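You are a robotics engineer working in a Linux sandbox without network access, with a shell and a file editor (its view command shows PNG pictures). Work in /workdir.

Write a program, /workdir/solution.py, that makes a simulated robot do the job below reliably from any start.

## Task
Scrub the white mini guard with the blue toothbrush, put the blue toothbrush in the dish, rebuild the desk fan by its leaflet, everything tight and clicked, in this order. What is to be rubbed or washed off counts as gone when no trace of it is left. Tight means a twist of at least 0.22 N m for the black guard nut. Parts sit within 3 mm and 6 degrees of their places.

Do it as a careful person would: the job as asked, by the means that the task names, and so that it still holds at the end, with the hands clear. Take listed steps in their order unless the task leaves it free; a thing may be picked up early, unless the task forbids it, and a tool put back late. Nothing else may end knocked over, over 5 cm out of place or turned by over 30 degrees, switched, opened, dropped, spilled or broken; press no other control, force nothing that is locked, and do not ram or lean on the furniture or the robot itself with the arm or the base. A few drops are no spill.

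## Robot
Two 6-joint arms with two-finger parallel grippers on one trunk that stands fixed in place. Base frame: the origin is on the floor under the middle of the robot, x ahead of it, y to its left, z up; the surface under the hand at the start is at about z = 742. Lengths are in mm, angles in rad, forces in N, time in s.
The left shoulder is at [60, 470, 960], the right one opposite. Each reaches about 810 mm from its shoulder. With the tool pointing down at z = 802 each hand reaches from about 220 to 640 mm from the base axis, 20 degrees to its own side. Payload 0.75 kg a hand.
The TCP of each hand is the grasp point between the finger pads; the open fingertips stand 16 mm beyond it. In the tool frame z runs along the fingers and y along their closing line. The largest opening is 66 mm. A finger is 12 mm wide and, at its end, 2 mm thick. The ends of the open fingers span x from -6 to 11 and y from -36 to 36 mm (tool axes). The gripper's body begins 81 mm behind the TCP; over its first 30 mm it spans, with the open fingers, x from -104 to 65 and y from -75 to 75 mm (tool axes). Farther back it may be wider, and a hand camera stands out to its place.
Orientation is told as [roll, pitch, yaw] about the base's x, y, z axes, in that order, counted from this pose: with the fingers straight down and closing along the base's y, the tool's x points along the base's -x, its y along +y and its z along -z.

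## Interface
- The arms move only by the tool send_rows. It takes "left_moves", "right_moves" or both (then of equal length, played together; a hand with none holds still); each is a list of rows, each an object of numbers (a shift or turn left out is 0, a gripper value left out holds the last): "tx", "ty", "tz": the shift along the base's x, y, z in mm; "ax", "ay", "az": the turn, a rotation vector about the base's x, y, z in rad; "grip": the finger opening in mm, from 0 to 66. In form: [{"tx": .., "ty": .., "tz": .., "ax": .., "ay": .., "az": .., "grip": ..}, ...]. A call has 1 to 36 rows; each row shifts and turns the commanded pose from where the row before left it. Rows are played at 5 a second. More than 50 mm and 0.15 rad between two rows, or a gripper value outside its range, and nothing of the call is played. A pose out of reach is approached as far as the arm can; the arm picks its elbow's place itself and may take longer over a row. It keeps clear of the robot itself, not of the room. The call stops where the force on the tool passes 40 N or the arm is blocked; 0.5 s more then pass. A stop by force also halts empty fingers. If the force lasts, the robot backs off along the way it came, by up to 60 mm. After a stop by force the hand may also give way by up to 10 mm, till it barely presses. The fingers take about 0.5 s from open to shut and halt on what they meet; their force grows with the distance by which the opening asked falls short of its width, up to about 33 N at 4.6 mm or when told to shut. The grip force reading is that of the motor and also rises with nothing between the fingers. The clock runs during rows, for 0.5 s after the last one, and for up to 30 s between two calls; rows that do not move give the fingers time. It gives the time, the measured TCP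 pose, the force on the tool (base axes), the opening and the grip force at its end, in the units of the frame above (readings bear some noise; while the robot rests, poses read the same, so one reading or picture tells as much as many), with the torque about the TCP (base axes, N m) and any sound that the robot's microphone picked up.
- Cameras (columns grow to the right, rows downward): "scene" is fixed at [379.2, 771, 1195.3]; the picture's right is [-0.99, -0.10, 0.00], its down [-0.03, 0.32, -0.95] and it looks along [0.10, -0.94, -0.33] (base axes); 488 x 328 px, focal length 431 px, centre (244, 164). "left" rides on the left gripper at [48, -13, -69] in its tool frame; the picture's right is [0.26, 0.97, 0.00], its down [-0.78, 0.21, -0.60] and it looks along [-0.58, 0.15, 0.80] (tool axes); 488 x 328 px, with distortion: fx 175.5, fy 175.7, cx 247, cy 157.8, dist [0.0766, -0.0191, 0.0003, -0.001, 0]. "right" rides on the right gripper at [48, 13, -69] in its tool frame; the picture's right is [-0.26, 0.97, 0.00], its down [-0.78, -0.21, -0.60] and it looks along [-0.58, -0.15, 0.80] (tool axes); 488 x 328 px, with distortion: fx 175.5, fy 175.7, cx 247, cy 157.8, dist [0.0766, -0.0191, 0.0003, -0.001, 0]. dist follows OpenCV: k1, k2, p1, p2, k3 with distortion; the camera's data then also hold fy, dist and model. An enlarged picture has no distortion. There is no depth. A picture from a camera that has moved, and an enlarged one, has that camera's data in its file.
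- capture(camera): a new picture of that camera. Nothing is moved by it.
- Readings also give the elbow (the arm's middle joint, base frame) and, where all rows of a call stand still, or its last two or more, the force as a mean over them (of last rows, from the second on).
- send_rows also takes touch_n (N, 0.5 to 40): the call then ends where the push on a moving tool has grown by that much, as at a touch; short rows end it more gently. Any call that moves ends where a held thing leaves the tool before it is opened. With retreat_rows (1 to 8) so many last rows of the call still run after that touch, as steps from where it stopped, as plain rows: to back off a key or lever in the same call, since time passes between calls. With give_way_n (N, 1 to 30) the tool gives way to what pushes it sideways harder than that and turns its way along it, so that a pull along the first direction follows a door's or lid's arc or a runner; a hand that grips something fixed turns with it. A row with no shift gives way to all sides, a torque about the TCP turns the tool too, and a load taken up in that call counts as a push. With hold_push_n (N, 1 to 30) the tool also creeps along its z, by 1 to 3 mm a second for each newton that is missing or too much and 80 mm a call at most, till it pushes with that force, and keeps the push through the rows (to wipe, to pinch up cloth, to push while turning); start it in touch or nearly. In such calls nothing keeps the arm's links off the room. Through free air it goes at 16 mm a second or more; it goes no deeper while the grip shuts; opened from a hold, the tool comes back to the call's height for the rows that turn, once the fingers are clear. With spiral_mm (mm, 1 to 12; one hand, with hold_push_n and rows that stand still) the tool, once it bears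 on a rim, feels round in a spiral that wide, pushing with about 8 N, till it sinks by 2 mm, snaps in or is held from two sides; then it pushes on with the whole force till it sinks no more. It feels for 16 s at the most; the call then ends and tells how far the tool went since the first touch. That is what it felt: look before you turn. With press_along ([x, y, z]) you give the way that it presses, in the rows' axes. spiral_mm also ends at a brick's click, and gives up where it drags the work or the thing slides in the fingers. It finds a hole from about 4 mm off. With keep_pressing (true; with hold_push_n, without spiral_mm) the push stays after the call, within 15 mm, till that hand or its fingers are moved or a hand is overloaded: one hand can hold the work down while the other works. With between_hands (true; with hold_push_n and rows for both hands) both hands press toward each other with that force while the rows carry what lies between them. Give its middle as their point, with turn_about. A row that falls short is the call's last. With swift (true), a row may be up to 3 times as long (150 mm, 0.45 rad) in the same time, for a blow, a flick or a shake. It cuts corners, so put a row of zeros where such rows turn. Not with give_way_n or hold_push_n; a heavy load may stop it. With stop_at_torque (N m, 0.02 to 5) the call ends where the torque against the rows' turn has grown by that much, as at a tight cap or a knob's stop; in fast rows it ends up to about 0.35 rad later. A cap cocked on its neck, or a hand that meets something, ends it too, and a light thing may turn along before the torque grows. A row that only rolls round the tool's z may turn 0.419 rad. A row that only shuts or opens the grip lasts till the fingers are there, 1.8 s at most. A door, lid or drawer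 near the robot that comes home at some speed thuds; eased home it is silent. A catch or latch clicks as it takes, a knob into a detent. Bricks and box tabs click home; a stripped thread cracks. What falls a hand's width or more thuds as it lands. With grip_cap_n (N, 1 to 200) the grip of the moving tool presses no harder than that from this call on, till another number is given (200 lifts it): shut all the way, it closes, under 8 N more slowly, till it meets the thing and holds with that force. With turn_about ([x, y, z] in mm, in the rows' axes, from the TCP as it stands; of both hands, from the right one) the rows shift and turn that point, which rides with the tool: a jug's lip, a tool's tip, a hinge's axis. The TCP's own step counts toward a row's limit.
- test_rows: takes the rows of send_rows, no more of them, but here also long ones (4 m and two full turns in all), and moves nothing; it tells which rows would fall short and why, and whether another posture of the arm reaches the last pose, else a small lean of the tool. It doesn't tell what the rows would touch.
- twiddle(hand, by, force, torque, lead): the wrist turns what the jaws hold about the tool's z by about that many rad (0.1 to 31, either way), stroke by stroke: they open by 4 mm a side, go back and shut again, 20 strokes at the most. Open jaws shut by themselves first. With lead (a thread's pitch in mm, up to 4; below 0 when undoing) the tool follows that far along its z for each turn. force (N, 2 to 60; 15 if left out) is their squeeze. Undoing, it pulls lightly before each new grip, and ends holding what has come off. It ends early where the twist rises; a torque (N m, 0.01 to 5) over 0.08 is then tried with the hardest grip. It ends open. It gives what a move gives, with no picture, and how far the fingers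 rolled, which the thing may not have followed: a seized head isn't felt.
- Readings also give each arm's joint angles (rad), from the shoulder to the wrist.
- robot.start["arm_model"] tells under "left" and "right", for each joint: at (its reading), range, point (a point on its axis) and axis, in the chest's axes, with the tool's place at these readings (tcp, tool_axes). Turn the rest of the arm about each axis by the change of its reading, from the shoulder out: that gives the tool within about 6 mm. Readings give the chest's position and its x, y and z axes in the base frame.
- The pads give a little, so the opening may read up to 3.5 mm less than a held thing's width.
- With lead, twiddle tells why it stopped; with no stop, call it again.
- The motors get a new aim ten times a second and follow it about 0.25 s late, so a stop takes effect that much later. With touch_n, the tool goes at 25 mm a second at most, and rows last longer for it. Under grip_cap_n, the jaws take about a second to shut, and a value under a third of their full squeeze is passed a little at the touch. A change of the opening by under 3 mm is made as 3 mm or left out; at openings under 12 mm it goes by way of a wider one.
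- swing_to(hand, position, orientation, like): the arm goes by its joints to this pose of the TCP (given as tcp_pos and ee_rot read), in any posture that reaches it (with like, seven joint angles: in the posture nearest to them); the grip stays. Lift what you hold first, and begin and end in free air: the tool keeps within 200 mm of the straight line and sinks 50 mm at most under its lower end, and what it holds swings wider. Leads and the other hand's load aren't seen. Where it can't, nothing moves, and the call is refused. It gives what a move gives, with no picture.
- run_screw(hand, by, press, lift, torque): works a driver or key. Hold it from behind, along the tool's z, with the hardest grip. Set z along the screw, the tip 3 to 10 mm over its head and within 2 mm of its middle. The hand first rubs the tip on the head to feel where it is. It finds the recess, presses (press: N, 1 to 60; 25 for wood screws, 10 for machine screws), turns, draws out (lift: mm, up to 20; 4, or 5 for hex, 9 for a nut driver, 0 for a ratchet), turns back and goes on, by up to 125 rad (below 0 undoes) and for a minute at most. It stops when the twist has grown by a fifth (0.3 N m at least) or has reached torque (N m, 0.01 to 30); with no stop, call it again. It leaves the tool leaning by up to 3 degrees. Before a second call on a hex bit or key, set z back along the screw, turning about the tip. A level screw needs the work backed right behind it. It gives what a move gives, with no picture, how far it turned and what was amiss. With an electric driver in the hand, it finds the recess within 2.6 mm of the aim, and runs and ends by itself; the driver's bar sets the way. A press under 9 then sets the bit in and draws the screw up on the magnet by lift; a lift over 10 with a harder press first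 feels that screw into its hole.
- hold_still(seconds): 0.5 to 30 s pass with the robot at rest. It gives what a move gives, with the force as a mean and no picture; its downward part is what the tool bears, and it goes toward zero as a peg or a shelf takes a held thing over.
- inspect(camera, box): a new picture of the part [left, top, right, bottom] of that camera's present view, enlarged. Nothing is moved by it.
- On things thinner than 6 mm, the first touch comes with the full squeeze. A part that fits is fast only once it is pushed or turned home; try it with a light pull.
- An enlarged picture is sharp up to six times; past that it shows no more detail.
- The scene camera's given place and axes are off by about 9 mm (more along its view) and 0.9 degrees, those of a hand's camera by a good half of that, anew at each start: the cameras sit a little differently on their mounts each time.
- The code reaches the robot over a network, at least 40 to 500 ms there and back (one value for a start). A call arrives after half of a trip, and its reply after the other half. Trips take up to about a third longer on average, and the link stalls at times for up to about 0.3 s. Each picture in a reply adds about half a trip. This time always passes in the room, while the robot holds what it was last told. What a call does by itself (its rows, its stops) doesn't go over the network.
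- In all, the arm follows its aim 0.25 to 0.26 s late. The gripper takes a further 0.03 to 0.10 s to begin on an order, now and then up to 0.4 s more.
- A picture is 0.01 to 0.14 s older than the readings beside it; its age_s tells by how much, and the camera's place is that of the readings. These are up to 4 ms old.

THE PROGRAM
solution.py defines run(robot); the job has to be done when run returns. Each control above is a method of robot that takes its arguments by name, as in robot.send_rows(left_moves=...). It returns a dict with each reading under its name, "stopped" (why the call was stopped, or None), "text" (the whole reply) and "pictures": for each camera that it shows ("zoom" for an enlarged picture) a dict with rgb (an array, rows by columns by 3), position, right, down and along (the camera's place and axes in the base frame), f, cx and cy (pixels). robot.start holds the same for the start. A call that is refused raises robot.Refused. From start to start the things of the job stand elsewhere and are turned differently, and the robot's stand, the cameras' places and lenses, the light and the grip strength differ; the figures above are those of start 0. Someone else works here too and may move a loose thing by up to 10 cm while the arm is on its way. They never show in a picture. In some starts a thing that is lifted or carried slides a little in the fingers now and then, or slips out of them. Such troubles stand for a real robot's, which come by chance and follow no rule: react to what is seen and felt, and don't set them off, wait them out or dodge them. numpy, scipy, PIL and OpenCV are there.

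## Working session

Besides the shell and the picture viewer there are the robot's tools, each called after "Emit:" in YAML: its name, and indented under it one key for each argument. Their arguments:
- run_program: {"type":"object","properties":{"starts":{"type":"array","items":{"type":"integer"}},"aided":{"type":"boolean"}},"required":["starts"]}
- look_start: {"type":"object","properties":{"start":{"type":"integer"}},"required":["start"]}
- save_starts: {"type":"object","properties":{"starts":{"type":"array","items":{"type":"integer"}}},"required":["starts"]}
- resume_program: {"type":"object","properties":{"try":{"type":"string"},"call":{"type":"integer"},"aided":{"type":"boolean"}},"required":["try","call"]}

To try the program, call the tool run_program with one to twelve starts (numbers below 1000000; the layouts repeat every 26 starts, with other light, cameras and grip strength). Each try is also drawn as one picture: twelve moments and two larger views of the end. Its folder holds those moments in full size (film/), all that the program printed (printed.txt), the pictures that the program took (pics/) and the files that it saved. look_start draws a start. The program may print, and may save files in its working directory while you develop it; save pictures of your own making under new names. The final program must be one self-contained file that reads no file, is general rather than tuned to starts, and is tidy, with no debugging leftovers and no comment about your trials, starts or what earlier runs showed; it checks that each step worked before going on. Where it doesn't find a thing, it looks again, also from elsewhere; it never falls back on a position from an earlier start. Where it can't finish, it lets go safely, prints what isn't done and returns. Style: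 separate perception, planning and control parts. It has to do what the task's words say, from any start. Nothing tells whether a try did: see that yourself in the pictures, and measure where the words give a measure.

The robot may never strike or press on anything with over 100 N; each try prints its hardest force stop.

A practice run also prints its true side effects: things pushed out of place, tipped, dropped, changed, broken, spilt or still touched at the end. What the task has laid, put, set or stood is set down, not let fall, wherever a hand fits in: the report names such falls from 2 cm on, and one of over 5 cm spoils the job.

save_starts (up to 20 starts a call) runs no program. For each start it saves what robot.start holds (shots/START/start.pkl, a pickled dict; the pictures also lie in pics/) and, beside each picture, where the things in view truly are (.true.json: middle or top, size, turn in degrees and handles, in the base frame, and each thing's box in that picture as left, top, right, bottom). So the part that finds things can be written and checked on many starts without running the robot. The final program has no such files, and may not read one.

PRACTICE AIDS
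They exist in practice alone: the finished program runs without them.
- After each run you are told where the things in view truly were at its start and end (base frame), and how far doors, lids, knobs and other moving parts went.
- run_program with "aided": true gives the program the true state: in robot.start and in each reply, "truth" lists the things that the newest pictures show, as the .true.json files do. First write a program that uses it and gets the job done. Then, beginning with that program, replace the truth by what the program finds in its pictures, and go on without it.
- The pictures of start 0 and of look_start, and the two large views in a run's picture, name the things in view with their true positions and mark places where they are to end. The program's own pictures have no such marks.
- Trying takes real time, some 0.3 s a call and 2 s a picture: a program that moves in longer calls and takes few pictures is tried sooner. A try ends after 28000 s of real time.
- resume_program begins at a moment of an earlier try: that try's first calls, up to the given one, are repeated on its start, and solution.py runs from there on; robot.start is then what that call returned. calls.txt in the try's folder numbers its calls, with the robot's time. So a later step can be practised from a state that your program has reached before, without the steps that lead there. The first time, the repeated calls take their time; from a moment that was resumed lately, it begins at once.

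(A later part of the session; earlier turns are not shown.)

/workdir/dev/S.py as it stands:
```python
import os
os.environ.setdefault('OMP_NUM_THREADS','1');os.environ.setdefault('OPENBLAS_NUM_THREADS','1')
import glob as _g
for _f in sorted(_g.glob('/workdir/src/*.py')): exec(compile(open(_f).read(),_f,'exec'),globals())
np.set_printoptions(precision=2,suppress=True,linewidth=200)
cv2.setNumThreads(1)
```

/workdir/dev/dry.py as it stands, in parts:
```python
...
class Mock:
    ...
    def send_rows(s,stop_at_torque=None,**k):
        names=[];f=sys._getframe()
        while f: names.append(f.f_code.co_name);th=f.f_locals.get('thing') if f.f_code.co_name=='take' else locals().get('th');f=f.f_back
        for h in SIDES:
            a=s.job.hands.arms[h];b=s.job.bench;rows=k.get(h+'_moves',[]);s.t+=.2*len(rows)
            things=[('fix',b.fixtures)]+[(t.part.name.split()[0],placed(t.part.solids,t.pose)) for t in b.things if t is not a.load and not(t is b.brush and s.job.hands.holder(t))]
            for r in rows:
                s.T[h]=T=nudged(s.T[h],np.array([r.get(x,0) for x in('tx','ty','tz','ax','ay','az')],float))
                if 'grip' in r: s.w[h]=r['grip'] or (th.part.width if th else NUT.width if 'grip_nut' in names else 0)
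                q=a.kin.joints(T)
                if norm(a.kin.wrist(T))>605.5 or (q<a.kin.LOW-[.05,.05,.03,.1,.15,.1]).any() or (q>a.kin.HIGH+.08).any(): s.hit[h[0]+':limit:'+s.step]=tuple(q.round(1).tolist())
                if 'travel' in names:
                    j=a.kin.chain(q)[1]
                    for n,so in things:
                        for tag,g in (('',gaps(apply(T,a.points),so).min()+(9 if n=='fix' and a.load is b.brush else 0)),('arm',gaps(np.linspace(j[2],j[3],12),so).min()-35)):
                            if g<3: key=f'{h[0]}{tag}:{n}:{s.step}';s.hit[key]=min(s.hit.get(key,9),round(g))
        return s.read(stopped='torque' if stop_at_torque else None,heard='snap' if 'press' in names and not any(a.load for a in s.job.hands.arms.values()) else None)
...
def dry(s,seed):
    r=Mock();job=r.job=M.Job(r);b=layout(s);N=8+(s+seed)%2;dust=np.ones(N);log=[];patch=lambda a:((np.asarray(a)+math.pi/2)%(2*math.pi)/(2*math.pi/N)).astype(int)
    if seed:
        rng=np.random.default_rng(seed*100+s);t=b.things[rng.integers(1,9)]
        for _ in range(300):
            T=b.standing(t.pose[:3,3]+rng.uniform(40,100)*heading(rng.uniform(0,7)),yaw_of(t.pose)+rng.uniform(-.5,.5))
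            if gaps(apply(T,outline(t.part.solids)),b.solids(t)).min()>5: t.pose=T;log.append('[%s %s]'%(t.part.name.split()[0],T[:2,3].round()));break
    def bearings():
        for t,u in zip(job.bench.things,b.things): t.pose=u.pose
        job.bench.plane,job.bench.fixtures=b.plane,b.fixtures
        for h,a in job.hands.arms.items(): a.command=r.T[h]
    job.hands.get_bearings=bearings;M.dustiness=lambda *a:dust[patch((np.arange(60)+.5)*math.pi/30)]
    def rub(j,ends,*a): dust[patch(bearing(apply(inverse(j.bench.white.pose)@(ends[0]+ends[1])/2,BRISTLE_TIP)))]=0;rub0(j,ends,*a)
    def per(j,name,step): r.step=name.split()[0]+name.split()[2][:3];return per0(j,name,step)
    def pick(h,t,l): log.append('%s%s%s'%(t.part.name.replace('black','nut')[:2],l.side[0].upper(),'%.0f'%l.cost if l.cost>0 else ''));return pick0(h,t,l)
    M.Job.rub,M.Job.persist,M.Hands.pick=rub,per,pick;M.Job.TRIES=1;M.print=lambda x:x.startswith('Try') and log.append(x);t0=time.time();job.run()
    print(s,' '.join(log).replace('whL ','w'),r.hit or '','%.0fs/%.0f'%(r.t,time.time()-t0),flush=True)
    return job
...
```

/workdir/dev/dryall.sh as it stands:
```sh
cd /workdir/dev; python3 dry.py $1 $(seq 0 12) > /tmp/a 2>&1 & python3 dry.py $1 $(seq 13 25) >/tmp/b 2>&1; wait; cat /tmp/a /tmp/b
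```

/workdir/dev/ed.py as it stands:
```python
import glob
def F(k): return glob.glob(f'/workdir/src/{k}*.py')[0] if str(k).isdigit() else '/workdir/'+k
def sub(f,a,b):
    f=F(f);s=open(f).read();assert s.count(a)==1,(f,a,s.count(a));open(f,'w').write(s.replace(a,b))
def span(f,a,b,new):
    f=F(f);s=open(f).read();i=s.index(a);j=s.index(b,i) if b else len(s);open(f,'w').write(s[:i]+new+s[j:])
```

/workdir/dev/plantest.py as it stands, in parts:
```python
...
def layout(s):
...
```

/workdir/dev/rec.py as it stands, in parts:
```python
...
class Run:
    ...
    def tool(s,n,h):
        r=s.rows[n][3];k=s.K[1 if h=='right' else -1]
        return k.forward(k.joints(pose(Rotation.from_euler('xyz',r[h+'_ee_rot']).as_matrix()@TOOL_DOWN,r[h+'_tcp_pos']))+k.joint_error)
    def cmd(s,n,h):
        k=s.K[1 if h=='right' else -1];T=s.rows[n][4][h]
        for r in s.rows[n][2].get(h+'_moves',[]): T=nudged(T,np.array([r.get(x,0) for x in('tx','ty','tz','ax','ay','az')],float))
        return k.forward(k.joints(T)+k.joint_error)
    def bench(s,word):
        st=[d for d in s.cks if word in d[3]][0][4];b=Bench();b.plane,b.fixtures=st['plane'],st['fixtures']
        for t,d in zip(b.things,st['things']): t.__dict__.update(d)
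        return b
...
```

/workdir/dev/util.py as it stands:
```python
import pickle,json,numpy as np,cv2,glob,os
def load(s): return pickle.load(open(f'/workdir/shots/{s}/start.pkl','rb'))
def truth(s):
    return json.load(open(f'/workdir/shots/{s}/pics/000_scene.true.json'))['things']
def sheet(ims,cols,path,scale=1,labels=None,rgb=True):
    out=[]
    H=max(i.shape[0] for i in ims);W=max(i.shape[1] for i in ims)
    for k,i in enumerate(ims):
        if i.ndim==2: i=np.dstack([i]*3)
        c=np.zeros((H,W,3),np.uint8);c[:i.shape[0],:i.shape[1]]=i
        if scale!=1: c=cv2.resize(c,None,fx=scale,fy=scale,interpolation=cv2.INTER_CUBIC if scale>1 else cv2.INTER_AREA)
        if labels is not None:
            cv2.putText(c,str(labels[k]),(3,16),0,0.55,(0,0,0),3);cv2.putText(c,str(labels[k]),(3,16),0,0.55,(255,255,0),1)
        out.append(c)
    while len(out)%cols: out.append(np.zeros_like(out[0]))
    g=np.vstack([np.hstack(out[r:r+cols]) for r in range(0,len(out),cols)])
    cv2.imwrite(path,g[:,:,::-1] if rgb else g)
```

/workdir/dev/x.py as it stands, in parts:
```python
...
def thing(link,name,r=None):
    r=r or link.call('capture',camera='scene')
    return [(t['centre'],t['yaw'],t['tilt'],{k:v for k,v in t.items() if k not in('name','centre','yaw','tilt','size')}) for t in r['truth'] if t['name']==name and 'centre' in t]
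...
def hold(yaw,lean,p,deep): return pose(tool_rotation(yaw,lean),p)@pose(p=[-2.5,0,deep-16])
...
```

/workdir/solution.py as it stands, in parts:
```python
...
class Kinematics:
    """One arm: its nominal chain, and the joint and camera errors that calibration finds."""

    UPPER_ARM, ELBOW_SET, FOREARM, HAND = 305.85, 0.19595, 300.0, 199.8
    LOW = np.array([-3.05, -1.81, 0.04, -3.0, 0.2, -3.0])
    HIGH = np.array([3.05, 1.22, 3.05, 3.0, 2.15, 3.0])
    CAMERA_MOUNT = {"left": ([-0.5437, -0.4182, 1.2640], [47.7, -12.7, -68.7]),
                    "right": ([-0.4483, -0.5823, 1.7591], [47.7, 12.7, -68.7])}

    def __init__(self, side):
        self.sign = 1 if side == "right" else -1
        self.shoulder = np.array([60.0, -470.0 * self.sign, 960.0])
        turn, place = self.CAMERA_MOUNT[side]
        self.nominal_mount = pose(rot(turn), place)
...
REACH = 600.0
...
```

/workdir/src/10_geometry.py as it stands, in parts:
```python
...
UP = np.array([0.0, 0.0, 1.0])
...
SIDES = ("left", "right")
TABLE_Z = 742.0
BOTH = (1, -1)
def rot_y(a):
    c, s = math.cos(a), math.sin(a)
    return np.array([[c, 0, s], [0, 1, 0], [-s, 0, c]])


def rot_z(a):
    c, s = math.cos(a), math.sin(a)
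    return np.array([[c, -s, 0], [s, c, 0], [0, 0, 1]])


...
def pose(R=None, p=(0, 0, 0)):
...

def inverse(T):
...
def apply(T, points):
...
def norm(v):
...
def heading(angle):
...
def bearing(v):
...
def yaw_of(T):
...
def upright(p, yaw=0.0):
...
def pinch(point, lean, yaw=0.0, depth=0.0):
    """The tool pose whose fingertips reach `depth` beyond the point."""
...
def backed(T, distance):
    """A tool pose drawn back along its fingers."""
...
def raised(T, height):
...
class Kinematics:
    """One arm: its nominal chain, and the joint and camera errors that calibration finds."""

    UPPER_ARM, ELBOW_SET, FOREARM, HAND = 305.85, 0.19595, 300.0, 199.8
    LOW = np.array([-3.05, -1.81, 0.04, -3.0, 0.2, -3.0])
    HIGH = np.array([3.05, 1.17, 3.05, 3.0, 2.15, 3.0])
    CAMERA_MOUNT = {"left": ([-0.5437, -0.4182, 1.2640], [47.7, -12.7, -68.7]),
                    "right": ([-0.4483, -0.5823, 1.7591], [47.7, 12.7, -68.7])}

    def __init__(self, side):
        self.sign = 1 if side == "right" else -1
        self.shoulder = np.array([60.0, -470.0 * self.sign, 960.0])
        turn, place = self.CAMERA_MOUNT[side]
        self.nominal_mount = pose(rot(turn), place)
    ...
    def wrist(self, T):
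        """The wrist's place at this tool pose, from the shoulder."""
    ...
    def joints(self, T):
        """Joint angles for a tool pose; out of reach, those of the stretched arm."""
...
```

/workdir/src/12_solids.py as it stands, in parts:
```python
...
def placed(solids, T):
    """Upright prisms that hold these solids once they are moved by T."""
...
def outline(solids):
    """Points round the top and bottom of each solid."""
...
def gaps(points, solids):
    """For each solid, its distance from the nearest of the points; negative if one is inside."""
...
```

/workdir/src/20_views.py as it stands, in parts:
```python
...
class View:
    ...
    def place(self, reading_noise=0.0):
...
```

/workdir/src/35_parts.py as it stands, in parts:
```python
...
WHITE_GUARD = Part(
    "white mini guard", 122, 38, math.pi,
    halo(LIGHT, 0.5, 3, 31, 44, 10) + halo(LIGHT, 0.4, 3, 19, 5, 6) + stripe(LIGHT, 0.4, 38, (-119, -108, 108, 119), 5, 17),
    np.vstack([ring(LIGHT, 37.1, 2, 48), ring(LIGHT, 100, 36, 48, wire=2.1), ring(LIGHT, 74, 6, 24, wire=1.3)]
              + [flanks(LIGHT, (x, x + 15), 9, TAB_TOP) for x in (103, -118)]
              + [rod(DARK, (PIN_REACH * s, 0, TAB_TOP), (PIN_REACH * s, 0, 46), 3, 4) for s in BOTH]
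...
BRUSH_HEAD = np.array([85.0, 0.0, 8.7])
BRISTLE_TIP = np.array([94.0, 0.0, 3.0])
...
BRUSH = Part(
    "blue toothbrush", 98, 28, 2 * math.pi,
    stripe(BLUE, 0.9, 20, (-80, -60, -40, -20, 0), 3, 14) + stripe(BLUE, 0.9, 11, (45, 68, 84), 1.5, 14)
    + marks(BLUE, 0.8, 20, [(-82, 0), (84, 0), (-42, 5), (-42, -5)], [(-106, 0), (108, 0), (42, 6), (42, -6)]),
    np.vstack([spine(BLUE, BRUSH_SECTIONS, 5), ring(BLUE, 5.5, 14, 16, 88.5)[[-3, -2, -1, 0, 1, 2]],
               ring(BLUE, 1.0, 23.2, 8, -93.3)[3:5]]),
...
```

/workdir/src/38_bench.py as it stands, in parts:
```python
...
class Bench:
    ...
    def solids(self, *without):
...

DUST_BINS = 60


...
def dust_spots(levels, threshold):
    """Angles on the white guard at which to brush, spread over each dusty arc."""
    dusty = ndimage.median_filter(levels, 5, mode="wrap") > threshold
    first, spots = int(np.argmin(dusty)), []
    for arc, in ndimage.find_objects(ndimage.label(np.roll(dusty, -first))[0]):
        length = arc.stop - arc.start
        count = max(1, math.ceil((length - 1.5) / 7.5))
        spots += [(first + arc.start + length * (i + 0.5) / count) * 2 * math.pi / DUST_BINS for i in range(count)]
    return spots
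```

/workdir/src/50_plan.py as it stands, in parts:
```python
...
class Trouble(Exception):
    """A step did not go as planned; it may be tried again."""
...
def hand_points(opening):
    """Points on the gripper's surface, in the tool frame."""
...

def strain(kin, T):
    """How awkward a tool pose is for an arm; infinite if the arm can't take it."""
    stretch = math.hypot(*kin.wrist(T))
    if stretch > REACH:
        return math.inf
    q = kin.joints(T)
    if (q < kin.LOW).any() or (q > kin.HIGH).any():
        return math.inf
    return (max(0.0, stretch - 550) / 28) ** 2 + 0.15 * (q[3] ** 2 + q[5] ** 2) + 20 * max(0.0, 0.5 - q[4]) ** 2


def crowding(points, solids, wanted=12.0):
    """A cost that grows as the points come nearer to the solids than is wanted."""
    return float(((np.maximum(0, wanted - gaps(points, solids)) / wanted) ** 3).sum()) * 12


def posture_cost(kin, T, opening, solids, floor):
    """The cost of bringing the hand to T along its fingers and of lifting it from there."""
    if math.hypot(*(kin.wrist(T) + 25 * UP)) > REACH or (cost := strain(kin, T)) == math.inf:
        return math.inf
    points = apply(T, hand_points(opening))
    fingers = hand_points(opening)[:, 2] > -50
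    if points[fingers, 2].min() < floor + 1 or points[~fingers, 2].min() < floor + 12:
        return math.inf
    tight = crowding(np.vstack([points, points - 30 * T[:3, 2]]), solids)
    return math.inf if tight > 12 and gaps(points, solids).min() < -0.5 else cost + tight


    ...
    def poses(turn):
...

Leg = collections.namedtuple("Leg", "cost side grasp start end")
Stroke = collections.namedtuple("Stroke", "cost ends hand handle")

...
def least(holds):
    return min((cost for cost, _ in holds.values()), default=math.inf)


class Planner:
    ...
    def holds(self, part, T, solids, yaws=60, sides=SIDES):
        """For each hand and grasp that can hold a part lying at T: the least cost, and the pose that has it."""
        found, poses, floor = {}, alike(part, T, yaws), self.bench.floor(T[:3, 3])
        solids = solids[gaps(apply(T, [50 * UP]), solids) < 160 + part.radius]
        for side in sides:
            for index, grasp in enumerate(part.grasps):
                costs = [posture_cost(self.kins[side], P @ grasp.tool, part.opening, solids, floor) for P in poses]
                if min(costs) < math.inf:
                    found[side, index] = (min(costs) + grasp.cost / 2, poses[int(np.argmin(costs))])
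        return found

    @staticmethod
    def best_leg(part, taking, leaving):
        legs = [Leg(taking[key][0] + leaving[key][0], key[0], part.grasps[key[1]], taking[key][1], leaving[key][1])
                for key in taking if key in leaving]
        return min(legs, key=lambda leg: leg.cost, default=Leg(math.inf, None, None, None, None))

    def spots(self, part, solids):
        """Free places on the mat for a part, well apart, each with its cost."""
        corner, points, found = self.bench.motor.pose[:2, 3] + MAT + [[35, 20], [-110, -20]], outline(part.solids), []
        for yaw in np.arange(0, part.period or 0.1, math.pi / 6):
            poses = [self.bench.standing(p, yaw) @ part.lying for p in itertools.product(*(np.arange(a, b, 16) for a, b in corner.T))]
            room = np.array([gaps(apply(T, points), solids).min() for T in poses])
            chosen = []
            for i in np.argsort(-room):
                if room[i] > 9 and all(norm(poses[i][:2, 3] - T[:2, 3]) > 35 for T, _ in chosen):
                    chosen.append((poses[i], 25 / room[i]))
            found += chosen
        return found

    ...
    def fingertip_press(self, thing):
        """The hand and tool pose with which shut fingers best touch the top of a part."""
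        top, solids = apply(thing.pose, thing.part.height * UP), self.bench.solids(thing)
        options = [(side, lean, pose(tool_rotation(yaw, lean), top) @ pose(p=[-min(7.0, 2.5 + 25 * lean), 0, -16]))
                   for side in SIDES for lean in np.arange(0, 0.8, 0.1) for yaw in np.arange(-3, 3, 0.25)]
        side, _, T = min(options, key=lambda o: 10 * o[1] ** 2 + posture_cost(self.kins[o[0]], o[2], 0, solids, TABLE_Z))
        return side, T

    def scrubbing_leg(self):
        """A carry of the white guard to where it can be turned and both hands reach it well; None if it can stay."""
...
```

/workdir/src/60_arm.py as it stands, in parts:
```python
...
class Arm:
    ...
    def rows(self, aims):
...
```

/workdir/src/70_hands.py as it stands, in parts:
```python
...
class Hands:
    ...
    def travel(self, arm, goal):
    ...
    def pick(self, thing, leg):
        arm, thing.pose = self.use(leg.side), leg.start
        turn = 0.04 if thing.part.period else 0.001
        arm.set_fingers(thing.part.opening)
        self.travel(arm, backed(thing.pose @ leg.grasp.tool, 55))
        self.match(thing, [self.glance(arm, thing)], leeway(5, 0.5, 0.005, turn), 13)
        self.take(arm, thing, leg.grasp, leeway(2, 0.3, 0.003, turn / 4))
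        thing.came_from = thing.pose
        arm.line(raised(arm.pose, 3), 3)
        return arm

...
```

```bash
cd /workdir/dev; cat > /tmp/e.py <<'E'
from ed import *
sub(38,"count = max(1, math.ceil((length - 1.5) / 7.5))","count = max(1, round(length / SPOT_WIDTH))")
sub(38,"DUST_BINS = 60\n","DUST_BINS, SPOT_WIDTH = 60, 6.7\n")
sub('dev/dry.py',"N=8+(s+seed)%2;","N=9;")
E
python3 - < /tmp/e.py; time bash dryall.sh
```

```text
0 blR3 wwwworR10 orR10 whR0 nuL10 nuR0 yeL17 yeR0 teR2 orR2 orR2  1007s/13
1 whL0 blR3 wwTrying to scrub the white guard: the left wrist would have to flip.  241s/2
2 whL0 blR3 wwwworR15 orR10 whR0 nuL3 yeL5 teR6 orR7 orR2 {'r:limit:mounttea': (0.9, 1.0, 0.5, -0.7, 2.3, -1.0), 'l:limit:clickfar': (0.9, 1.1, 0.2, 0.0, 1.7, -2.1)} 1037s/12
3 whL0 blR7 wwwwwworL22 orR11 whR1 nuL1 yeL2 teR17 teL2 orL20 orR13 orR3 {'l:limit:scrubwhi': (0.6, -0.0, 2.6, 2.3, 0.0, -1.6), 'r:white:mounttea': -4, 'r:limit:mounttea': (1.1, 1.0, 0.5, -0.7, 2.2, -1.0), 'l:teal:clickfar': -6, 'l:limit:clickfar': (0.8, 1.1, 0.2, -0.0, 1.8, -2.2), 'l:white:clickfar': 0} 1223s/20
4 whL0 blR9 wwwwblR2 wwwwwwwwwwwwTrying to scrub the white guard: the dust does not come off.  956s/12
5 blR3 wwwwnuR33 orR10 orR10 whR0 nuR0 yeL22 yeR1 teR2 orR2 orR2  992s/12
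6 whL0 blR3 wwwwworR16 orR11 whR1 nuL3 yeL4 teR7 orR7 orR2 {'l:limit:clickfar': (0.9, 1.1, 0.3, 0.0, 1.7, -2.1)} 1054s/11
7 whL0 blR4 wwwworR15 orR15 whR0 nuL8 nuR0 Trying to click the impeller on: no hand can bring the yellow impeller to its place.  813s/10
8 whL0 blR3 wwwworR10 orR18 whR0 nuL4 yeL6 teR1 orR2 orR2  992s/13
9 whL0 blR3 wwwworR15 orR11 whR0 nuL3 yeL5 teR4 orR7 orR2 {'r:limit:mounttea': (0.9, 1.0, 0.5, -0.7, 2.2, -1.0), 'l:limit:clickfar': (0.9, 1.1, 0.2, -0.0, 1.7, -2.1)} 1053s/13
10 whL0 blR3 wwworR10 whR0 nuL10 nuR0 yeL18 yeR0 teR2 orL10 orR2 orR2  1001s/13
11 whL0 blR3 wwwwnuR22 orR10 whR0 nuR0 yeL6 teR1 orL11 orR2 orR2  1023s/14
12 whL0 blR3 wwwwwworR17 orL15 whR0 nuL3 yeL4 teR4 orR7 orL7 {'r:limit:mounttea': (0.9, 0.9, 0.5, -0.6, 2.2, -0.9), 'l:limit:clickfar': (0.9, 1.2, 0.2, -0.0, 0.9, -2.1)} 1114s/12
13 blR3 wwworR10 orR10 whR0 nuL5 yeL5 teR1 orR2 orR2  909s/11
14 whR0 blR3 wwwworR12 orR11 whR0 nuL9 nuR0 yeL14 yeR0 teR2 orR2 orR2  1038s/13
15 whL0 blR3 wwworR10 whR0 nuL4 yeL6 teR1 orR2 orL10 orR2  941s/12
16 blR3 wwwwnuR22 orR11 whR0 nuR0 yeL5 teR1 orR2 orR5  929s/11
17 whL0 blR12 blR2 wwwwwwwblR2 blR2 blR2 Trying to scrub the white guard: the toothbrush keeps sliding in the fingers.  722s/16
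18 blR3 wwworR10 orR10 whR0 nuL9 nuR0 yeL18 yeR1 teR2 orR2 orR2  975s/13
19 whL0 blR3 wwwwworR10 whR0 nuL3 yeL4 teR4 orL17 orR7 orR2 {'r:limit:mounttea': (0.9, 1.0, 0.5, -0.7, 2.2, -1.0), 'l:limit:clickfar': (0.9, 1.1, 0.2, -0.0, 1.7, -2.1)} 1089s/12
20 blR3 wwwworR19 whR0 nuL4 yeL5 teR1 orL10 orR2 orR2 {'r:motor:clearsma': 3} 958s/13
21 whL0 blR4 wwwwwhR0 nuL3 yeL5 teR4 orL17 orR7 Trying to click the near rim cap on: no hand can bring the orange rim cap to its place. {'r:limit:mounttea': (0.9, 1.0, 0.5, -0.7, 2.2, -1.0), 'l:limit:clickfar': (0.9, 1.2, 0.2, -0.0, 0.9, -2.1)} 987s/13
22 whL0 blR3 wwwwnuR22 orR10 whR0 nuR0 yeL13 yeR0 teR1 orL10 orR2 orR2  1038s/15
23 whL0 blR3 wwwwwworR15 orR11 whL0 nuL3 yeL3 teR4 orR7 orR2 {'r:limit:mounttea': (0.9, 1.0, 0.5, -0.7, 2.2, -1.0), 'l:limit:clickfar': (0.9, 1.2, 0.2, 0.0, 0.9, -2.1)} 1100s/12
24 whL0 blR4 wwwworL13 whL0 nuL3 yeL4 teR4 orL15 orR7 orR3 {'r:limit:mounttea': (0.9, 1.0, 0.5, -0.7, 2.2, -1.0), 'l:limit:clickfar': (0.9, 1.2, 0.2, -0.0, 1.7, -2.1)} 1065s/12
25 whL0 blR3 wwwworR15 orR12 whR0 nuL3 yeL4 teR4 orR7 orR3 {'r:limit:mounttea': (0.9, 0.9, 0.5, -0.6, 2.3, -0.9), 'l:limit:clickfar': (0.9, 1.1, 0.2, 0.0, 1.7, -2.1)} 1045s/12
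real	2m45.435s
user	5m10.370s
sys	0m11.110s
```

```bash
cd /workdir/dev; cat > an42.py <<'E'
from plantest import *
K={h:Kinematics(h) for h in SIDES}
for s in range(26):
    b=layout(s);print(s,*['%s%.0f,%.0f'%(t.part.name.replace('black','nut')[:2],*t.pose[:2,3])+('/%.0f'%math.degrees(yaw_of(t.pose)) if t is b.brush else '')+'(%.0f)'%min(norm((t.pose[:3,3]-k.shoulder)[:2]) for k in K.values()) for t in b.things if t not in(b.dish,)])
E
python3 an42.py; python3 -c "
import pickle
d=pickle.load(open('/workdir/shots/0/start.pkl','rb'))
m=d['arm_model']['right']
print([ (k,j['range']) for k,j in (m['joints'].items() if isinstance(m.get('joints'),dict) else enumerate(m['joints']))])"
```

```text
0 mo445,-196(473) wh397,80(515) te675,-211(667) ye648,53(721) bl476,-334/5(438) nu682,174(689) or534,-99(602) or442,-86(542)
1 mo445,-96(537) wh409,166(463) te675,-111(712) ye641,184(648) bl470,-243/2(469) nu619,303(583) or536,-181(557) or381,24(550)
2 mo445,-96(537) wh441,175(482) te670,-91(718) ye692,153(707) bl479,-236/0(480) nu650,290(617) or394,3(574) or511,-188(532)
3 mo445,-46(573) wh416,224(433) te675,-61(739) ye687,193(685) bl512,-199/0(527) nu604,319(565) or490,57(596) or438,-129(509)
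4 mo445,-46(573) wh430,225(444) te662,-58(729) ye658,193(659) bl527,-200/-1(539) nu607,334(564) or455,91(547) or675,315(634)
5 mo445,-196(473) wh431,85(535) te675,-211(667) ye681,77(735) bl487,-345/2(445) nu527,-152(565) or433,-102(524) or497,-85(582)
6 mo445,-96(537) wh397,171(451) te644,-101(691) ye650,118(687) bl479,-236/0(480) nu574,249(559) or453,34(587) or402,-185(445)
7 mo495,-196(514) wh458,44(583) te725,-211(714) ye703,92(746) bl520,-301/2(490) nu545,204(553) or561,-107(619) or592,-152(620)
8 mo395,-146(466) wh371,115(472) te625,-161(644) ye606,98(661) bl426,-257/-16(423) nu552,232(547) or491,-184(517) or329,-182(394)
9 mo445,-96(537) wh446,147(503) te675,-111(712) ye677,136(702) bl481,-247/2(476) nu636,269(610) or394,3(574) or400,-188(442)
10 mo445,-196(473) wh422,47(557) te675,-211(667) ye663,62(728) bl491,-348/1(448) nu647,189(651) or498,201(514) or543,-243(534)
11 mo395,-146(466) wh377,119(473) te625,-161(644) ye629,151(652) bl430,-298/-1(408) nu471,-24(606) or558,32(663) or369,-60(513)
12 mo445,-96(537) wh404,180(450) te675,-111(712) ye645,112(686) bl467,-208/3(484) nu655,269(628) or442,11(597) or484,-7(628)
13 mo395,-146(466) wh385,119(478) te625,-161(644) ye637,93(689) bl433,-293/-3(413) nu670,237(653) or423,-43(560) or382,-32(544)
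14 mo445,-196(473) wh372,59(516) te675,-211(667) ye624,33(713) bl474,-308/1(445) nu643,171(655) or529,-155(565) or405,-120(491)
15 mo395,-146(466) wh383,91(498) te625,-161(644) ye637,85(694) bl419,-282/3(405) nu578,242(566) or343,-69(491) or399,267(395)
16 mo395,-146(466) wh392,105(493) te625,-161(644) ye622,118(663) bl426,-289/4(408) nu391,-51(534) or487,-97(567) or294,-32(497)
17 mo445,-46(573) wh403,223(423) te675,-61(739) ye687,193(685) bl536,-195/-0(550) nu585,302(551) or473,62(581) or405,56(539)
18 mo445,-196(473) wh405,95(510) te675,-211(667) ye651,40(731) bl470,-290/8(448) nu663,190(665) or542,-95(611) or418,-94(519)
19 mo445,-96(537) wh416,162(471) te675,-111(712) ye661,140(686) bl479,-236/0(480) nu617,301(582) or525,15(651) or387,-186(433)
20 mo395,-146(466) wh397,97(503) te625,-161(644) ye625,99(676) bl418,-278/-12(406) nu648,239(632) or480,232(483) or374,-214(405)
21 mo445,-96(537) wh410,176(457) te675,-111(712) ye667,122(700) bl470,-199/8(491) nu606,262(584) or681,313(641) or538,-61(629)
22 mo395,-196(433) wh384,85(503) te624,-207(622) ye631,61(702) bl425,-346/1(385) nu406,-106(502) or618,196(622) or470,-88(560)
23 mo445,-96(537) wh387,156(453) te675,-111(712) ye633,150(656) bl469,-244/-1(467) nu651,304(614) or538,-166(566) or426,-191(460)
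24 mo445,-96(537) wh397,166(454) te675,-111(712) ye687,176(693) bl501,-244/0(496) nu579,225(574) or608,297(575) or503,-3(644)
25 mo445,-96(537) wh409,155(470) te663,-109(703) ye661,128(691) bl479,-236/0(480) nu579,298(547) or388,-3(571) or429,4(594)Traceback (most recent call last):
  File "<string>", line 5, in <module>
    print([ (k,j['range']) for k,j in (m['joints'].items() if isinstance(m.get('joints'),dict) else enumerate(m['joints']))])
                                                                                                              ~^^^^^^^^^^
KeyError: 'joints'
```

```bash
cd /workdir/dev; python3 -c "
import pickle
d=pickle.load(open('/workdir/shots/0/start.pkl','rb'))
m=d['arm_model']['right']
print(m['range'] if 'range' in m else str(m)[:900])"
cat > an43.py <<'E'
from rec import *
for run in sys.argv[1:]:
    R=Run(run)
    for h,g in(('left',-1),('right',1)):
        L=sorted(((d[3][h+'_joint angles'][1],n) for n,d in R.rows.items()),reverse=True)[:3];k=R.K[g]
        print(run,h,'err',(k.joint_error*1e3).round(),*['n%d q2 %.3f aim %.3f R%.0f'%(n,q,k.joints(R.cmd(n,h))[1]-k.joint_error[1],norm(k.wrist(R.tool(n,h)))) for q,n in L if q>1.1])
E
python3 an43.py 046_start55 046_start56 046_start57 046_start59 046_start60 046_start72 047_start56 048_start56 049_start56; grep -n "pick yellow" ../runs/046*/trace.txt | cut -c1-170
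```

```text
[[-3.05433, 3.05433], [-1.81514, 1.22173], [0.0, 0.0], [0.03491, 3.10669], [-3.05433, 3.05433], [-1.8326, 2.19911], [-3.05433, 3.05433]]
046_start55 left err [-6. -3. -1. 18.  4. 40.] n516 q2 1.169 aim 1.154 R601 n519 q2 1.103 aim 1.061 R586
046_start55 right err [ -6.   2.  -8.  14.  10. -32.] n116 q2 1.162 aim 1.150 R594 n115 q2 1.162 aim 1.146 R594 n117 q2 1.161 aim 1.122 R593
046_start56 left err [ 23.   4. -10. -34.  -3. -70.]
046_start56 right err [-12.   3.  -8.   5.  50.  32.] n125 q2 1.185 aim 1.233 R598 n136 q2 1.180 aim 1.235 R599 n135 q2 1.180 aim 1.234 R599
046_start57 left err [-11.   1.  -6.  31.   1. -44.] n765 q2 1.210 aim 1.163 R589 n764 q2 1.210 aim 1.206 R589 n769 q2 1.201 aim 1.201 R588
046_start57 right err [  9.   0.  -2. -26. -11. -56.]
046_start59 left err [-30.  -3.  -6.  60.  42. -16.] n829 q2 1.225 aim 1.183 R592 n828 q2 1.225 aim 1.201 R592 n830 q2 1.223 aim 1.183 R592
046_start59 right err [ -4.  -3.  -1.  42. -25. -38.] n557 q2 1.194 aim 1.179 R596 n587 q2 1.192 aim 1.198 R595 n559 q2 1.192 aim 1.148 R596
046_start60 left err [ 0. -1. 11. -4. 14. -8.] n341 q2 1.203 aim 1.204 R599 n315 q2 1.178 aim 1.161 R590 n338 q2 1.176 aim 1.168 R589
046_start60 right err [-10.  -3.  11.  33.  10.  -2.]
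046_start72 left err [  7.   3.  -7.   9. -21.  -1.] n360 q2 1.141 aim 1.122 R596 n246 q2 1.126 aim 1.114 R593 n358 q2 1.121 aim 1.091 R585
046_start72 right err [ 11.   5.  -5. -59.   4. -21.]
047_start56 left err [ 23.   4. -10. -34.  -3. -70.]
047_start56 right err [-12.   3.  -8.   5.  50.  32.] n131 q2 1.194 aim 1.190 R594 n125 q2 1.175 aim 1.170 R594 n119 q2 1.159 aim 1.150 R593
048_start56 left err [ 23.   4. -10. -34.  -3. -70.]
048_start56 right err [-12.   3.  -8.   5.  50.  32.] n143 q2 1.131 aim 1.118 R600 n110 q2 1.126 aim 1.117 R600 n121 q2 1.124 aim 1.118 R600
049_start56 left err [ 23.   4. -10. -34.  -3. -70.]
049_start56 right err [-12.   3.  -8.   5.  50.  32.] n98 q2 1.196 aim 1.210 R593 n97 q2 1.194 aim 1.200 R593 n96 q2 1.192 aim 1.190 R592
../runs/046_start57/trace.txt:252:752 1301 pick yellow impeller left cost 13 lean 0.80 [681.3  73.3 742.4] -> [312.6  70.3 743.3]
../runs/046_start57/trace.txt:260:781 1348 pick yellow impeller right cost 0 lean 0.20 [312.6  70.3 743.3] -> [ 447.6 -195.7  857. ]
../runs/046_start59/trace.txt:258:819 1266 pick yellow impeller left cost 13 lean 0.80 [699.6 103.3 744.2] -> [362.2  93.3 744.8]
../runs/046_start59/trace.txt:266:846 1305 pick yellow impeller right cost 1 lean 0.40 [362.2  93.3 744.8] -> [ 497.1 -189.8  857.7]
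../runs/046_start60/trace.txt:181:618 1107 pick yellow impeller left cost 2 lean 0.69 [596.7  93.7 739. ] -> [ 389.4 -146.1  854.4]
../runs/046_start72/trace.txt:187:697 1115 pick yellow impeller left cost 2 lean 0.79 [626.3  90.1 742. ] -> [ 397.3 -150.2  856.4]
```

```bash
cd /workdir/dev; cat > /tmp/e.py <<'E'
from ed import *
sub(10,"HIGH = np.array([3.05, 1.17,","HIGH = np.array([3.05, 1.22,")
span(50,"def strain(kin, T):","def crowding(",'''def strain(kin, T):
    """How awkward a tool pose is for an arm; infinite if the arm can't take it."""
    stretch = math.hypot(*kin.wrist(T))
    if stretch > REACH + 4:
        return math.inf
    q = kin.joints(T)
    wrist_bend = q[4] * (1.0 if abs(q[3]) < math.pi / 2 else abs(math.sin(q[3])))
    if (q < kin.LOW).any() or (q > kin.HIGH).any() or wrist_bend < kin.LOW[4]:
        return math.inf
    excess = np.maximum(0, [(stretch - 550) / 28, (stretch - 593) / 2.5, (q[1] - 1.15) / 0.015, (0.5 - wrist_bend) / 0.2])
    return excess @ excess + 0.15 * (q[3] ** 2 + q[5] ** 2)


''')
sub(50,'''    if math.hypot(*(kin.wrist(T) + 25 * UP)) > REACH or (cost := strain(kin, T)) == math.inf:
        return math.inf
''','''    if (cost := strain(kin, T)) == math.inf or (cost := max(cost, strain(kin, raised(T, 25)))) == math.inf:
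        return math.inf
''')
sub(50,'''        side, _, T = min(options, key=lambda o: 10 * o[1] ** 2 + posture_cost(self.kins[o[0]], o[2], 0, solids, TABLE_Z))
        return side, T
''','''        costs = [10 * lean ** 2 + posture_cost(self.kins[side], raised(T, 8), 0, solids, TABLE_Z) for side, lean, T in options]
        if min(costs) == math.inf:
            raise Trouble(f"no hand can press on the {thing.part.name}")
        return options[int(np.argmin(costs))][::2]
''')
sub('dev/dry.py',"s.hit[h[0]+':limit:'+s.step]=","s.hit[h[0]+':limit:'+s.step+':'+'<'.join(names[5:8])]=")
E
python3 - < /tmp/e.py; (python3 dry.py 1 2 3 4 > /tmp/a &  python3 dry.py 7 17 21 12 >/tmp/b; wait; cat /tmp/a /tmp/b)
```

```text
1 whL0 blR3 wwwworR15 orL11 whR1 nuL4 yeL3 teR4 orR7 orR3 {'r:limit:mounttea:travel<fit_on<mount': (0.9, 1.0, 0.5, -0.7, 2.2, -1.0)} 986s/15
2 whL0 blR3 wwwwworR16 orR10 whR0 nuL3 yeL5 teR6 orR7 orR2 {'r:limit:mounttea:travel<fit_on<mount': (0.9, 1.0, 0.5, -0.7, 2.3, -1.0)} 1018s/14
3 whL0 blR7 wwwwworL22 orR11 whL0 nuL2 yeL2 teR16 orL20 orR13 orR3 {'r:white:mounttea': -4} 1080s/23
4 whL0 blR9 wwwwwblR2 wwwwwwwwwwwTrying to scrub the white guard: the dust does not come off.  956s/12
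7 whL0 blR4 wwwworR15 orR15 whR0 nuL8 nuR0 yeL37 yeR1 teR5 orR5 orR2 {'r:white:mounttea': -4, 'r:limit:mounttea:travel<fit_on<mount': (0.7, 1.0, 0.5, -0.7, 2.3, -1.0)} 1050s/16
17 whL0 blR13 blR2 wwwwwwwblR2 blR2 blR2 Trying to scrub the white guard: the toothbrush keeps sliding in the fingers.  722s/18
21 whL0 blR4 wwwworR30 whR0 nuL3 yeL5 teR4 orL17 orR7 orR2 {'r:limit:mounttea:travel<fit_on<mount': (0.9, 1.0, 0.5, -0.7, 2.2, -1.0)} 1015s/14
12 whL0 blR3 wwwwworR17 orL14 whR0 nuL3 yeL4 teR5 orR7 orR3 {'r:limit:mounttea:travel<fit_on<mount': (0.9, 0.9, 0.5, -0.6, 2.2, -0.9)} 1030s/14
```

```bash
cd /workdir/dev; cat > /tmp/e.py <<'E'
from ed import *
sub(50,'''Leg = collections.namedtuple("Leg", "cost side grasp start end")
''','''Hold = collections.namedtuple("Hold", "cost pose roll")
Leg = collections.namedtuple("Leg", "cost side grasp start end")
''')
sub(50,"min((cost for cost, _ in holds.values()), default=math.inf)","min((hold.cost for hold in holds.values()), default=math.inf)")
sub(50,'"""For each hand and grasp that can hold a part lying at T: the least cost, and the pose that has it."""','"""The best hold on a part lying at T, for each hand and grasp that has one."""')
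sub(50,'''                    found[side, index] = (min(costs) + grasp.cost / 2, poses[int(np.argmin(costs))])
''','''                    P = poses[int(np.argmin(costs))]
                    found[side, index] = Hold(min(costs) + grasp.cost / 2, P, self.kins[side].joints(P @ grasp.tool)[5])
''')
span(50,"    @staticmethod\n    def best_leg(","    def spots(",'''    @staticmethod
    def best_leg(part, taking, leaving):
        """The best carry between two sets of holds; a leaning hand swings wide when it rolls."""
        best = Leg(math.inf, None, None, None, None)
        for side, index in taking.keys() & leaving.keys():
            first, last, grasp = taking[side, index], leaving[side, index], part.grasps[index]
            cost = first.cost + last.cost + 0.5 * norm(grasp.tool[:2, 2]) * max(0.0, abs(first.roll - last.roll) - 1) ** 2
            best = min(best, Leg(cost, side, grasp, first.pose, last.pose), key=lambda leg: leg.cost)
        return best

''')
E
python3 - < /tmp/e.py; cat > an44.py <<'E'
import dry,sys
from dry import *
r0=M.route
def rt(kin,a,b,pts,so,fl):
    L=r0(kin,a,b,pts,so,fl)
    f=sys._getframe(1);arm=f.f_locals['arm']
    if arm.load and arm.load.part is M.TEAL_GUARD:
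        print('grasp',arm.grasp[:3,2].round(2),arm.grasp[2,0].round(2))
        for l in L: print(l[0][:3,3].round(),l[-1][:3,3].round(),kin.joints(l[-1]),'room hand %.0f load %.0f'%tuple(min(gaps(apply(T,p),so).min() for T in l) for p in(pts[:90],pts[96:])))
    return L
M.route=rt
for a in sys.argv[1:]: dry(int(a),0)
E
sed -i 's/^import dry,sys/import sys/' an44.py; (python3 an44.py 3 1 > /tmp/a &  python3 an44.py 7 12 >/tmp/b; wait; cat /tmp/a /tmp/b)
```

```text
grasp [ 0.55 -0.55 -0.62] 0.78
[667. -69. 792.] [671. -83. 795.] [0.5  1.12 0.86 0.67 0.36 2.32] room hand 8 load 12
[671. -83. 795.] [671. -83. 972.] [0.5  0.89 0.69 0.34 0.7  2.7 ] room hand 16 load 12
[671. -83. 972.] [446. -58. 972.] [0.54 0.97 0.55 0.89 1.79 1.46] room hand 69 load 35
[446. -58. 972.] [450. -56. 950.] [0.54 1.01 0.55 0.89 1.77 1.43] room hand 53 load 13
[450. -56. 950.] [453. -54. 950.] [0.54 1.05 0.47 0.89 1.79 1.46] room hand 53 load 13
3 whL0 blR7 wwwwworL22 orR11 whL0 nuL2 yeL2 teR16 orL20 orR13 orR3 {'r:white:mounttea': -4} 1080s/22
grasp [ 0.68 -0.39 -0.62] 0.78
[ 669. -121.  792.] [ 673. -106.  795.] [0.4  1.17 0.75 0.9  0.64 1.91] room hand 16 load 12
[ 673. -106.  795.] [ 672. -107.  972.] [0.4  0.97 0.55 0.62 0.94 2.3 ] room hand 18 load 9
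[ 672. -107.  972.] [435. -90. 972.] [ 1.09  0.63  1.18 -0.91  1.46 -1.36] room hand 62 load 35
[435. -90. 972.] [435. -90. 950.] [ 1.09  0.65  1.21 -0.91  1.42 -1.31] room hand 54 load 14
1 whL0 blR3 wwwworR15 orL11 whR1 nuL4 yeL3 teR6 orR8 orR3 {'r:limit:mounttea:travel<fit_on<mount': (0.9, 1.0, 0.5, -0.7, 2.2, -1.0)} 986s/13
grasp [ 0.55 -0.55 -0.62] 0.78
[ 717. -219.  792.] [ 721. -233.  795.] [0.22 1.09 0.93 0.98 0.52 1.86] room hand 8 load 12
[ 721. -233.  795.] [ 721. -233.  972.] [0.22 0.85 0.78 0.62 0.8  2.31] room hand 16 load 12
[ 721. -233.  972.] [ 487. -188.  972.] [ 0.89  0.59  1.26 -0.9   1.48 -1.29] room hand 66 load 35
[ 487. -188.  972.] [ 487. -188.  950.] [ 0.89  0.61  1.29 -0.9   1.45 -1.24] room hand 51 load 14
7 whL0 blR4 wwwworR15 orR15 whR0 nuL8 nuR0 yeL38 yeR1 teR7 orR5 orR2 {'r:white:mounttea': -4, 'r:limit:mounttea:travel<fit_on<mount': (0.7, 1.0, 0.5, -0.7, 2.3, -1.0)} 1050s/14
grasp [ 0.62 -0.36 -0.7 ] 0.72
[ 670. -120.  793.] [ 673. -135.  796.] [0.37 1.14 0.76 0.75 0.72 2.02] room hand 23 load 12
[ 673. -135.  796.] [ 669. -136.  973.] [0.37 0.94 0.55 0.55 1.04 2.34] room hand 26 load 12
[ 669. -136.  973.] [436. -91. 973.] [ 1.06  0.62  1.15 -0.81  1.45 -1.42] room hand 75 load 35
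[436. -91. 973.] [436. -91. 951.] [ 1.06  0.64  1.19 -0.81  1.41 -1.38] room hand 54 load 14
12 whL0 blR3 wwwwworR17 orL15 whR0 nuL3 yeL4 teR7 orR7 orR3 {'r:limit:mounttea:travel<fit_on<mount': (0.9, 0.9, 0.5, -0.6, 2.2, -0.9)} 1028s/13
```

```bash
cd /workdir/dev; cat > /tmp/e.py <<'E'
from ed import *
sub(50,"0.5 * norm(grasp.tool[:2, 2]) * max(0.0, abs(first.roll - last.roll) - 1) ** 2","4 * norm(grasp.tool[:2, 2]) * max(0.0, abs(first.roll - last.roll) - 2.2) ** 2")
sub(70,'''        self.travel(arm, backed(thing.pose @ leg.grasp.tool, 55))
''','''        standoffs, solids = [backed(thing.pose @ leg.grasp.tool, way) for way in (55, 42, 30)], self.bench.solids(thing)
        self.travel(arm, min(standoffs, key=lambda T: round(crowding(apply(T, arm.points), solids))))
''')
E
python3 - < /tmp/e.py; sed -i 's/^        for l in L: print.*/        print(kin.joints(a),kin.joints(b))/' an44.py; (python3 an44.py 3 1 > /tmp/a &  python3 an44.py 7 12 >/tmp/b; wait; cat /tmp/a /tmp/b)
cat > an45.py <<'E'
from dry import *
h0=M.Planner.scrubbing_hold
def h(s,held,spots):
    r=h0(s,held,spots);print('lam %.2f'%math.asin(-held[0,2]),s.bench.white.pose[:2,3].round(),(np.degrees(np.array(spots)+yaw_of(s.bench.white.pose))%360).round(),'turn %.0f'%math.degrees(yaw_of(inverse(r[0].start)@r[0].end)),[round(w.cost,1) for w in r[1]]);return r
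M.Planner.scrubbing_hold=h
for a in sys.argv[1:]: dry(int(a),0)
E
python3 an45.py 4 | sed 's/np.float64//g' | head -12;python3 an45.py 17 | sed 's/np.float64//g' | head -12
```

```text
grasp [ 0.55 -0.55 -0.62] 0.78
[0.53 1.14 0.82 0.61 0.36 2.4 ] [0.54 1.05 0.47 0.89 1.79 1.46]
3 whL0 blR8 wwwwworL22 orR11 whL0 nuL2 yeL2 teR16 orL20 orR13 orR3  1081s/26
grasp [ 0.68 -0.39 -0.62] 0.78
[0.38 1.13 0.85 0.97 0.62 1.81] [ 1.09  0.65  1.21 -0.91  1.42 -1.31]
1 whL0 blR4 wwwworR15 orL11 whR1 nuL4 yeL3 teR7 orR7 orR3 {'r:limit:mounttea:travel<fit_on<mount': (0.9, 1.0, 0.5, -0.7, 2.2, -1.0)} 986s/21
grasp [ 0.55 -0.55 -0.62] 0.78
[0.25 1.09 0.93 0.98 0.5  1.87] [ 0.89  0.61  1.29 -0.9   1.45 -1.24]
7 whL0 blR5 wwwworR15 orR15 whR0 nuL8 nuR0 yeL37 yeR1 teR7 orR5 orR2 {'r:limit:mounttea:travel<fit_on<mount': (0.7, 1.0, 0.5, -0.7, 2.3, -1.0)} 1051s/16
grasp [ 0.68 -0.39 -0.62] 0.78
[0.38 1.13 0.85 0.97 0.62 1.81] [ 1.09  0.65  1.21 -0.91  1.42 -1.31]
12 whL0 blR4 wwwwworR17 orL14 whR0 nuL3 yeL4 teR8 orR7 orR3 {'r:limit:mounttea:travel<fit_on<mount': (0.9, 1.0, 0.5, -0.7, 2.2, -1.0)} 1028s/21
lam -0.11 [340. 180.] [ 19.  59.  99. 139. 179. 219. 259. 299. 339.] turn -45 [(6.2)]
lam -0.11 [340. 180.] [202. 243. 283. 324.   4.  45.  85. 126.] turn -68 [(7.8)]
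lam -0.11 [340. 180.] [136. 219. 258. 299. 338.  18.  58.] turn -45 [(6.2)]
lam -0.11 [340. 180.] [ 91. 210. 251. 292. 332.  13.] turn -135 []
lam 0.10 [340. 180.] [ 91. 210. 251. 292. 332.  13.] turn -135 []
lam -0.11 [340. 180.] [316.  75. 116. 156. 197. 238.] turn -67 [(7.8)]
lam -0.11 [340. 180.] [248.   7.  48.  88. 129.] turn -157 []
lam 0.10 [340. 180.] [248.   7.  48.  88. 129.] turn -68 [(7.4)]
lam 0.03 [340. 180.] [248.   7.  48.  88. 129.] turn -68 [(7.4)]
lam 0.03 [340. 180.] [300. 340.  21.  61.] turn -135 []
lam 0.10 [340. 180.] [300. 340.  21.  61.] turn -135 []
lam 0.03 [340. 180.] [165. 205. 246. 286.] turn -68 [(6.6)]
lam 0.03 [340. 180.] [ 31.  71. 111. 151. 191. 231. 271. 311. 351.] turn -90 [(7.7)]
lam 0.03 [340. 180.] [211. 251. 290. 330.  10.  50.  89. 129.] turn -45 [(5.4)]
lam 0.03 [340. 180.] [208. 247. 287. 326.   5.  45.  84.] turn -68 [(7.0)]
lam 0.03 [340. 180.] [218. 258. 298. 337.  17. 139.] turn -90 [(5.9)]
lam 0.03 [340. 180.] [129. 206. 246. 287.  49.] turn -67 [(6.8)]
lam 0.03 [340. 180.] [ 62. 140. 221. 341.] turn -45 [(7.3)]
lam 0.03 [340. 180.] [ 17.  95. 296.] turn -135 []
lam 0.10 [340. 180.] [ 17.  95. 296.] turn -135 []
lam 0.03 [340. 180.] [242. 320. 161.] turn -135 []
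lam 0.10 [340. 180.] [242. 320. 161.] turn -68 [(7.7)]
lam 0.03 [340. 180.] [242. 320. 161.] turn -135 []
lam 0.10 [340. 180.] [242. 320. 161.] turn -68 [(7.7)]
```

```bash
cd /workdir/dev; cat > an46.py <<'E'
from plantest import *
K={h:Kinematics(h) for h in SIDES};b=layout(int(sys.argv[1]));P=Planner(b,K);l=P.scrubbing_leg();b.white.pose=l.end if l else b.white.pose;place=upright(b.white.pose[:3,3]);print(place[:2,3])
kin=K['right']
for lam in(-.1,.03,.15,.27):
  held=pinch(BRUSH_HEAD,lam,math.pi);print('lam',lam)
  for a in(165,205,245,285,325):
    middle=apply(place,54*heading(math.radians(a))+3.5*UP);solids=np.vstack([b.solids(b.brush,b.white),placed(WHITE_GUARD.solids[2:],place)]);shapes=apply(held,hand_points(BRUSH.width)),outline(BRUSH.solids[:-1]);hw=bearing(kin.shoulder-middle);o=[]
    for turn,tilt in itertools.product(np.arange(-1,1.1,.25),np.arange(.22,.8,.08)):
        R=rot_z(hw+turn)@rot_y(tilt);ends=[pose(R,middle+12.5*s*heading(hw)-R@BRISTLE_TIP) for s in BOTH];hand,handle=(np.vstack([apply(T,p) for T in ends]) for p in shapes)
        c=[strain(kin,ends[1]@held),15*(tilt-.45)**2,2*crowding(handle,solids,18),2*crowding(hand,solids,9)];g=gaps(hand,solids)
        o.append((sum(c),turn,tilt,*c,g.min(),len(g)-g.argmin(),gaps(handle,solids).min(),norm(kin.wrist(ends[1]@held)),kin.joints(ends[1]@held)[1]))
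    print(' ',a,'cost %.1f turn %.2f tilt %.2f | strain %.1f tilt %.1f handle %.1f hand %.1f | gap %.1f (%d) hgap %.1f R %.0f q2 %.2f'%min(o))
E
python3 an46.py 4
```

```text
[340. 180.]
lam -0.1
  165 cost 15.7 turn 0.25 tilt 0.78 | strain 13.4 tilt 1.6 handle 0.0 hand 0.6 | gap 6.4 (6) hgap 16.4 R 589 q2 1.20
  205 cost 16.1 turn 0.25 tilt 0.62 | strain 1.5 tilt 0.4 handle 0.0 hand 14.2 | gap 2.7 (6) hgap 23.2 R 584 q2 1.13
  245 cost 20.4 turn 0.00 tilt 0.54 | strain 1.3 tilt 0.1 handle 0.0 hand 19.0 | gap 1.9 (5) hgap 31.2 R 581 q2 1.11
  285 cost 18.1 turn -0.25 tilt 0.62 | strain 1.3 tilt 0.4 handle 0.0 hand 16.4 | gap 2.3 (6) hgap 23.8 R 582 q2 1.12
  325 cost 6.2 turn 0.00 tilt 0.78 | strain 1.2 tilt 1.6 handle 0.0 hand 3.3 | gap 4.6 (6) hgap 20.0 R 581 q2 1.15
lam 0.03
  165 cost 5.9 turn 0.25 tilt 0.70 | strain 3.4 tilt 0.9 handle 0.2 hand 1.4 | gap 5.9 (6) hgap 14.5 R 582 q2 1.17
  205 cost 12.6 turn 0.00 tilt 0.46 | strain 1.8 tilt 0.0 handle 0.0 hand 10.8 | gap 2.8 (6) hgap 29.0 R 587 q2 1.15
  245 cost 13.2 turn 0.00 tilt 0.38 | strain 1.9 tilt 0.1 handle 0.0 hand 11.2 | gap 3.0 (6) hgap 34.2 R 589 q2 1.15
  285 cost 14.2 turn 0.00 tilt 0.46 | strain 1.6 tilt 0.0 handle 0.0 hand 12.7 | gap 2.4 (6) hgap 29.6 R 585 q2 1.14
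  325 cost 6.2 turn -0.25 tilt 0.70 | strain 1.2 tilt 0.9 handle 0.1 hand 3.9 | gap 5.0 (6) hgap 15.6 R 579 q2 1.15
lam 0.15
  165 cost 12.8 turn 0.25 tilt 0.62 | strain 1.2 tilt 0.4 handle 1.3 hand 9.9 | gap 2.6 (5) hgap 12.5 R 578 q2 1.15
  205 cost 14.9 turn 0.25 tilt 0.38 | strain 1.5 tilt 0.1 handle 0.0 hand 13.3 | gap 3.0 (5) hgap 20.1 R 584 q2 1.14
  245 cost 17.0 turn 0.00 tilt 0.30 | strain 1.3 tilt 0.3 handle 0.0 hand 15.3 | gap 2.2 (6) hgap 24.1 R 582 q2 1.11
  285 cost 18.1 turn 0.25 tilt 0.38 | strain 1.3 tilt 0.1 handle 0.0 hand 16.7 | gap 2.0 (6) hgap 31.0 R 582 q2 1.13
  325 cost 6.0 turn 0.00 tilt 0.54 | strain 1.6 tilt 0.1 handle 0.2 hand 4.1 | gap 4.5 (6) hgap 14.5 R 582 q2 1.16
lam 0.27
  165 cost 24.8 turn 0.00 tilt 0.46 | strain 1.3 tilt 0.0 handle 4.8 hand 18.7 | gap 2.0 (52) hgap 8.2 R 580 q2 1.16
  205 cost 16.7 turn 0.00 tilt 0.22 | strain 3.5 tilt 0.8 handle 5.3 hand 7.0 | gap 3.7 (6) hgap 7.1 R 589 q2 1.17
  245 cost 19.9 turn 0.00 tilt 0.22 | strain 0.8 tilt 0.8 handle 0.5 hand 17.8 | gap 1.9 (6) hgap 12.9 R 575 q2 1.08
  285 cost 13.8 turn 0.25 tilt 0.22 | strain 5.3 tilt 0.8 handle 0.9 hand 6.8 | gap 3.5 (6) hgap 12.1 R 590 q2 1.18
  325 cost 13.9 turn 0.25 tilt 0.46 | strain 2.7 tilt 0.0 handle 0.0 hand 11.1 | gap 3.0 (5) hgap 17.6 R 582 q2 1.17
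```

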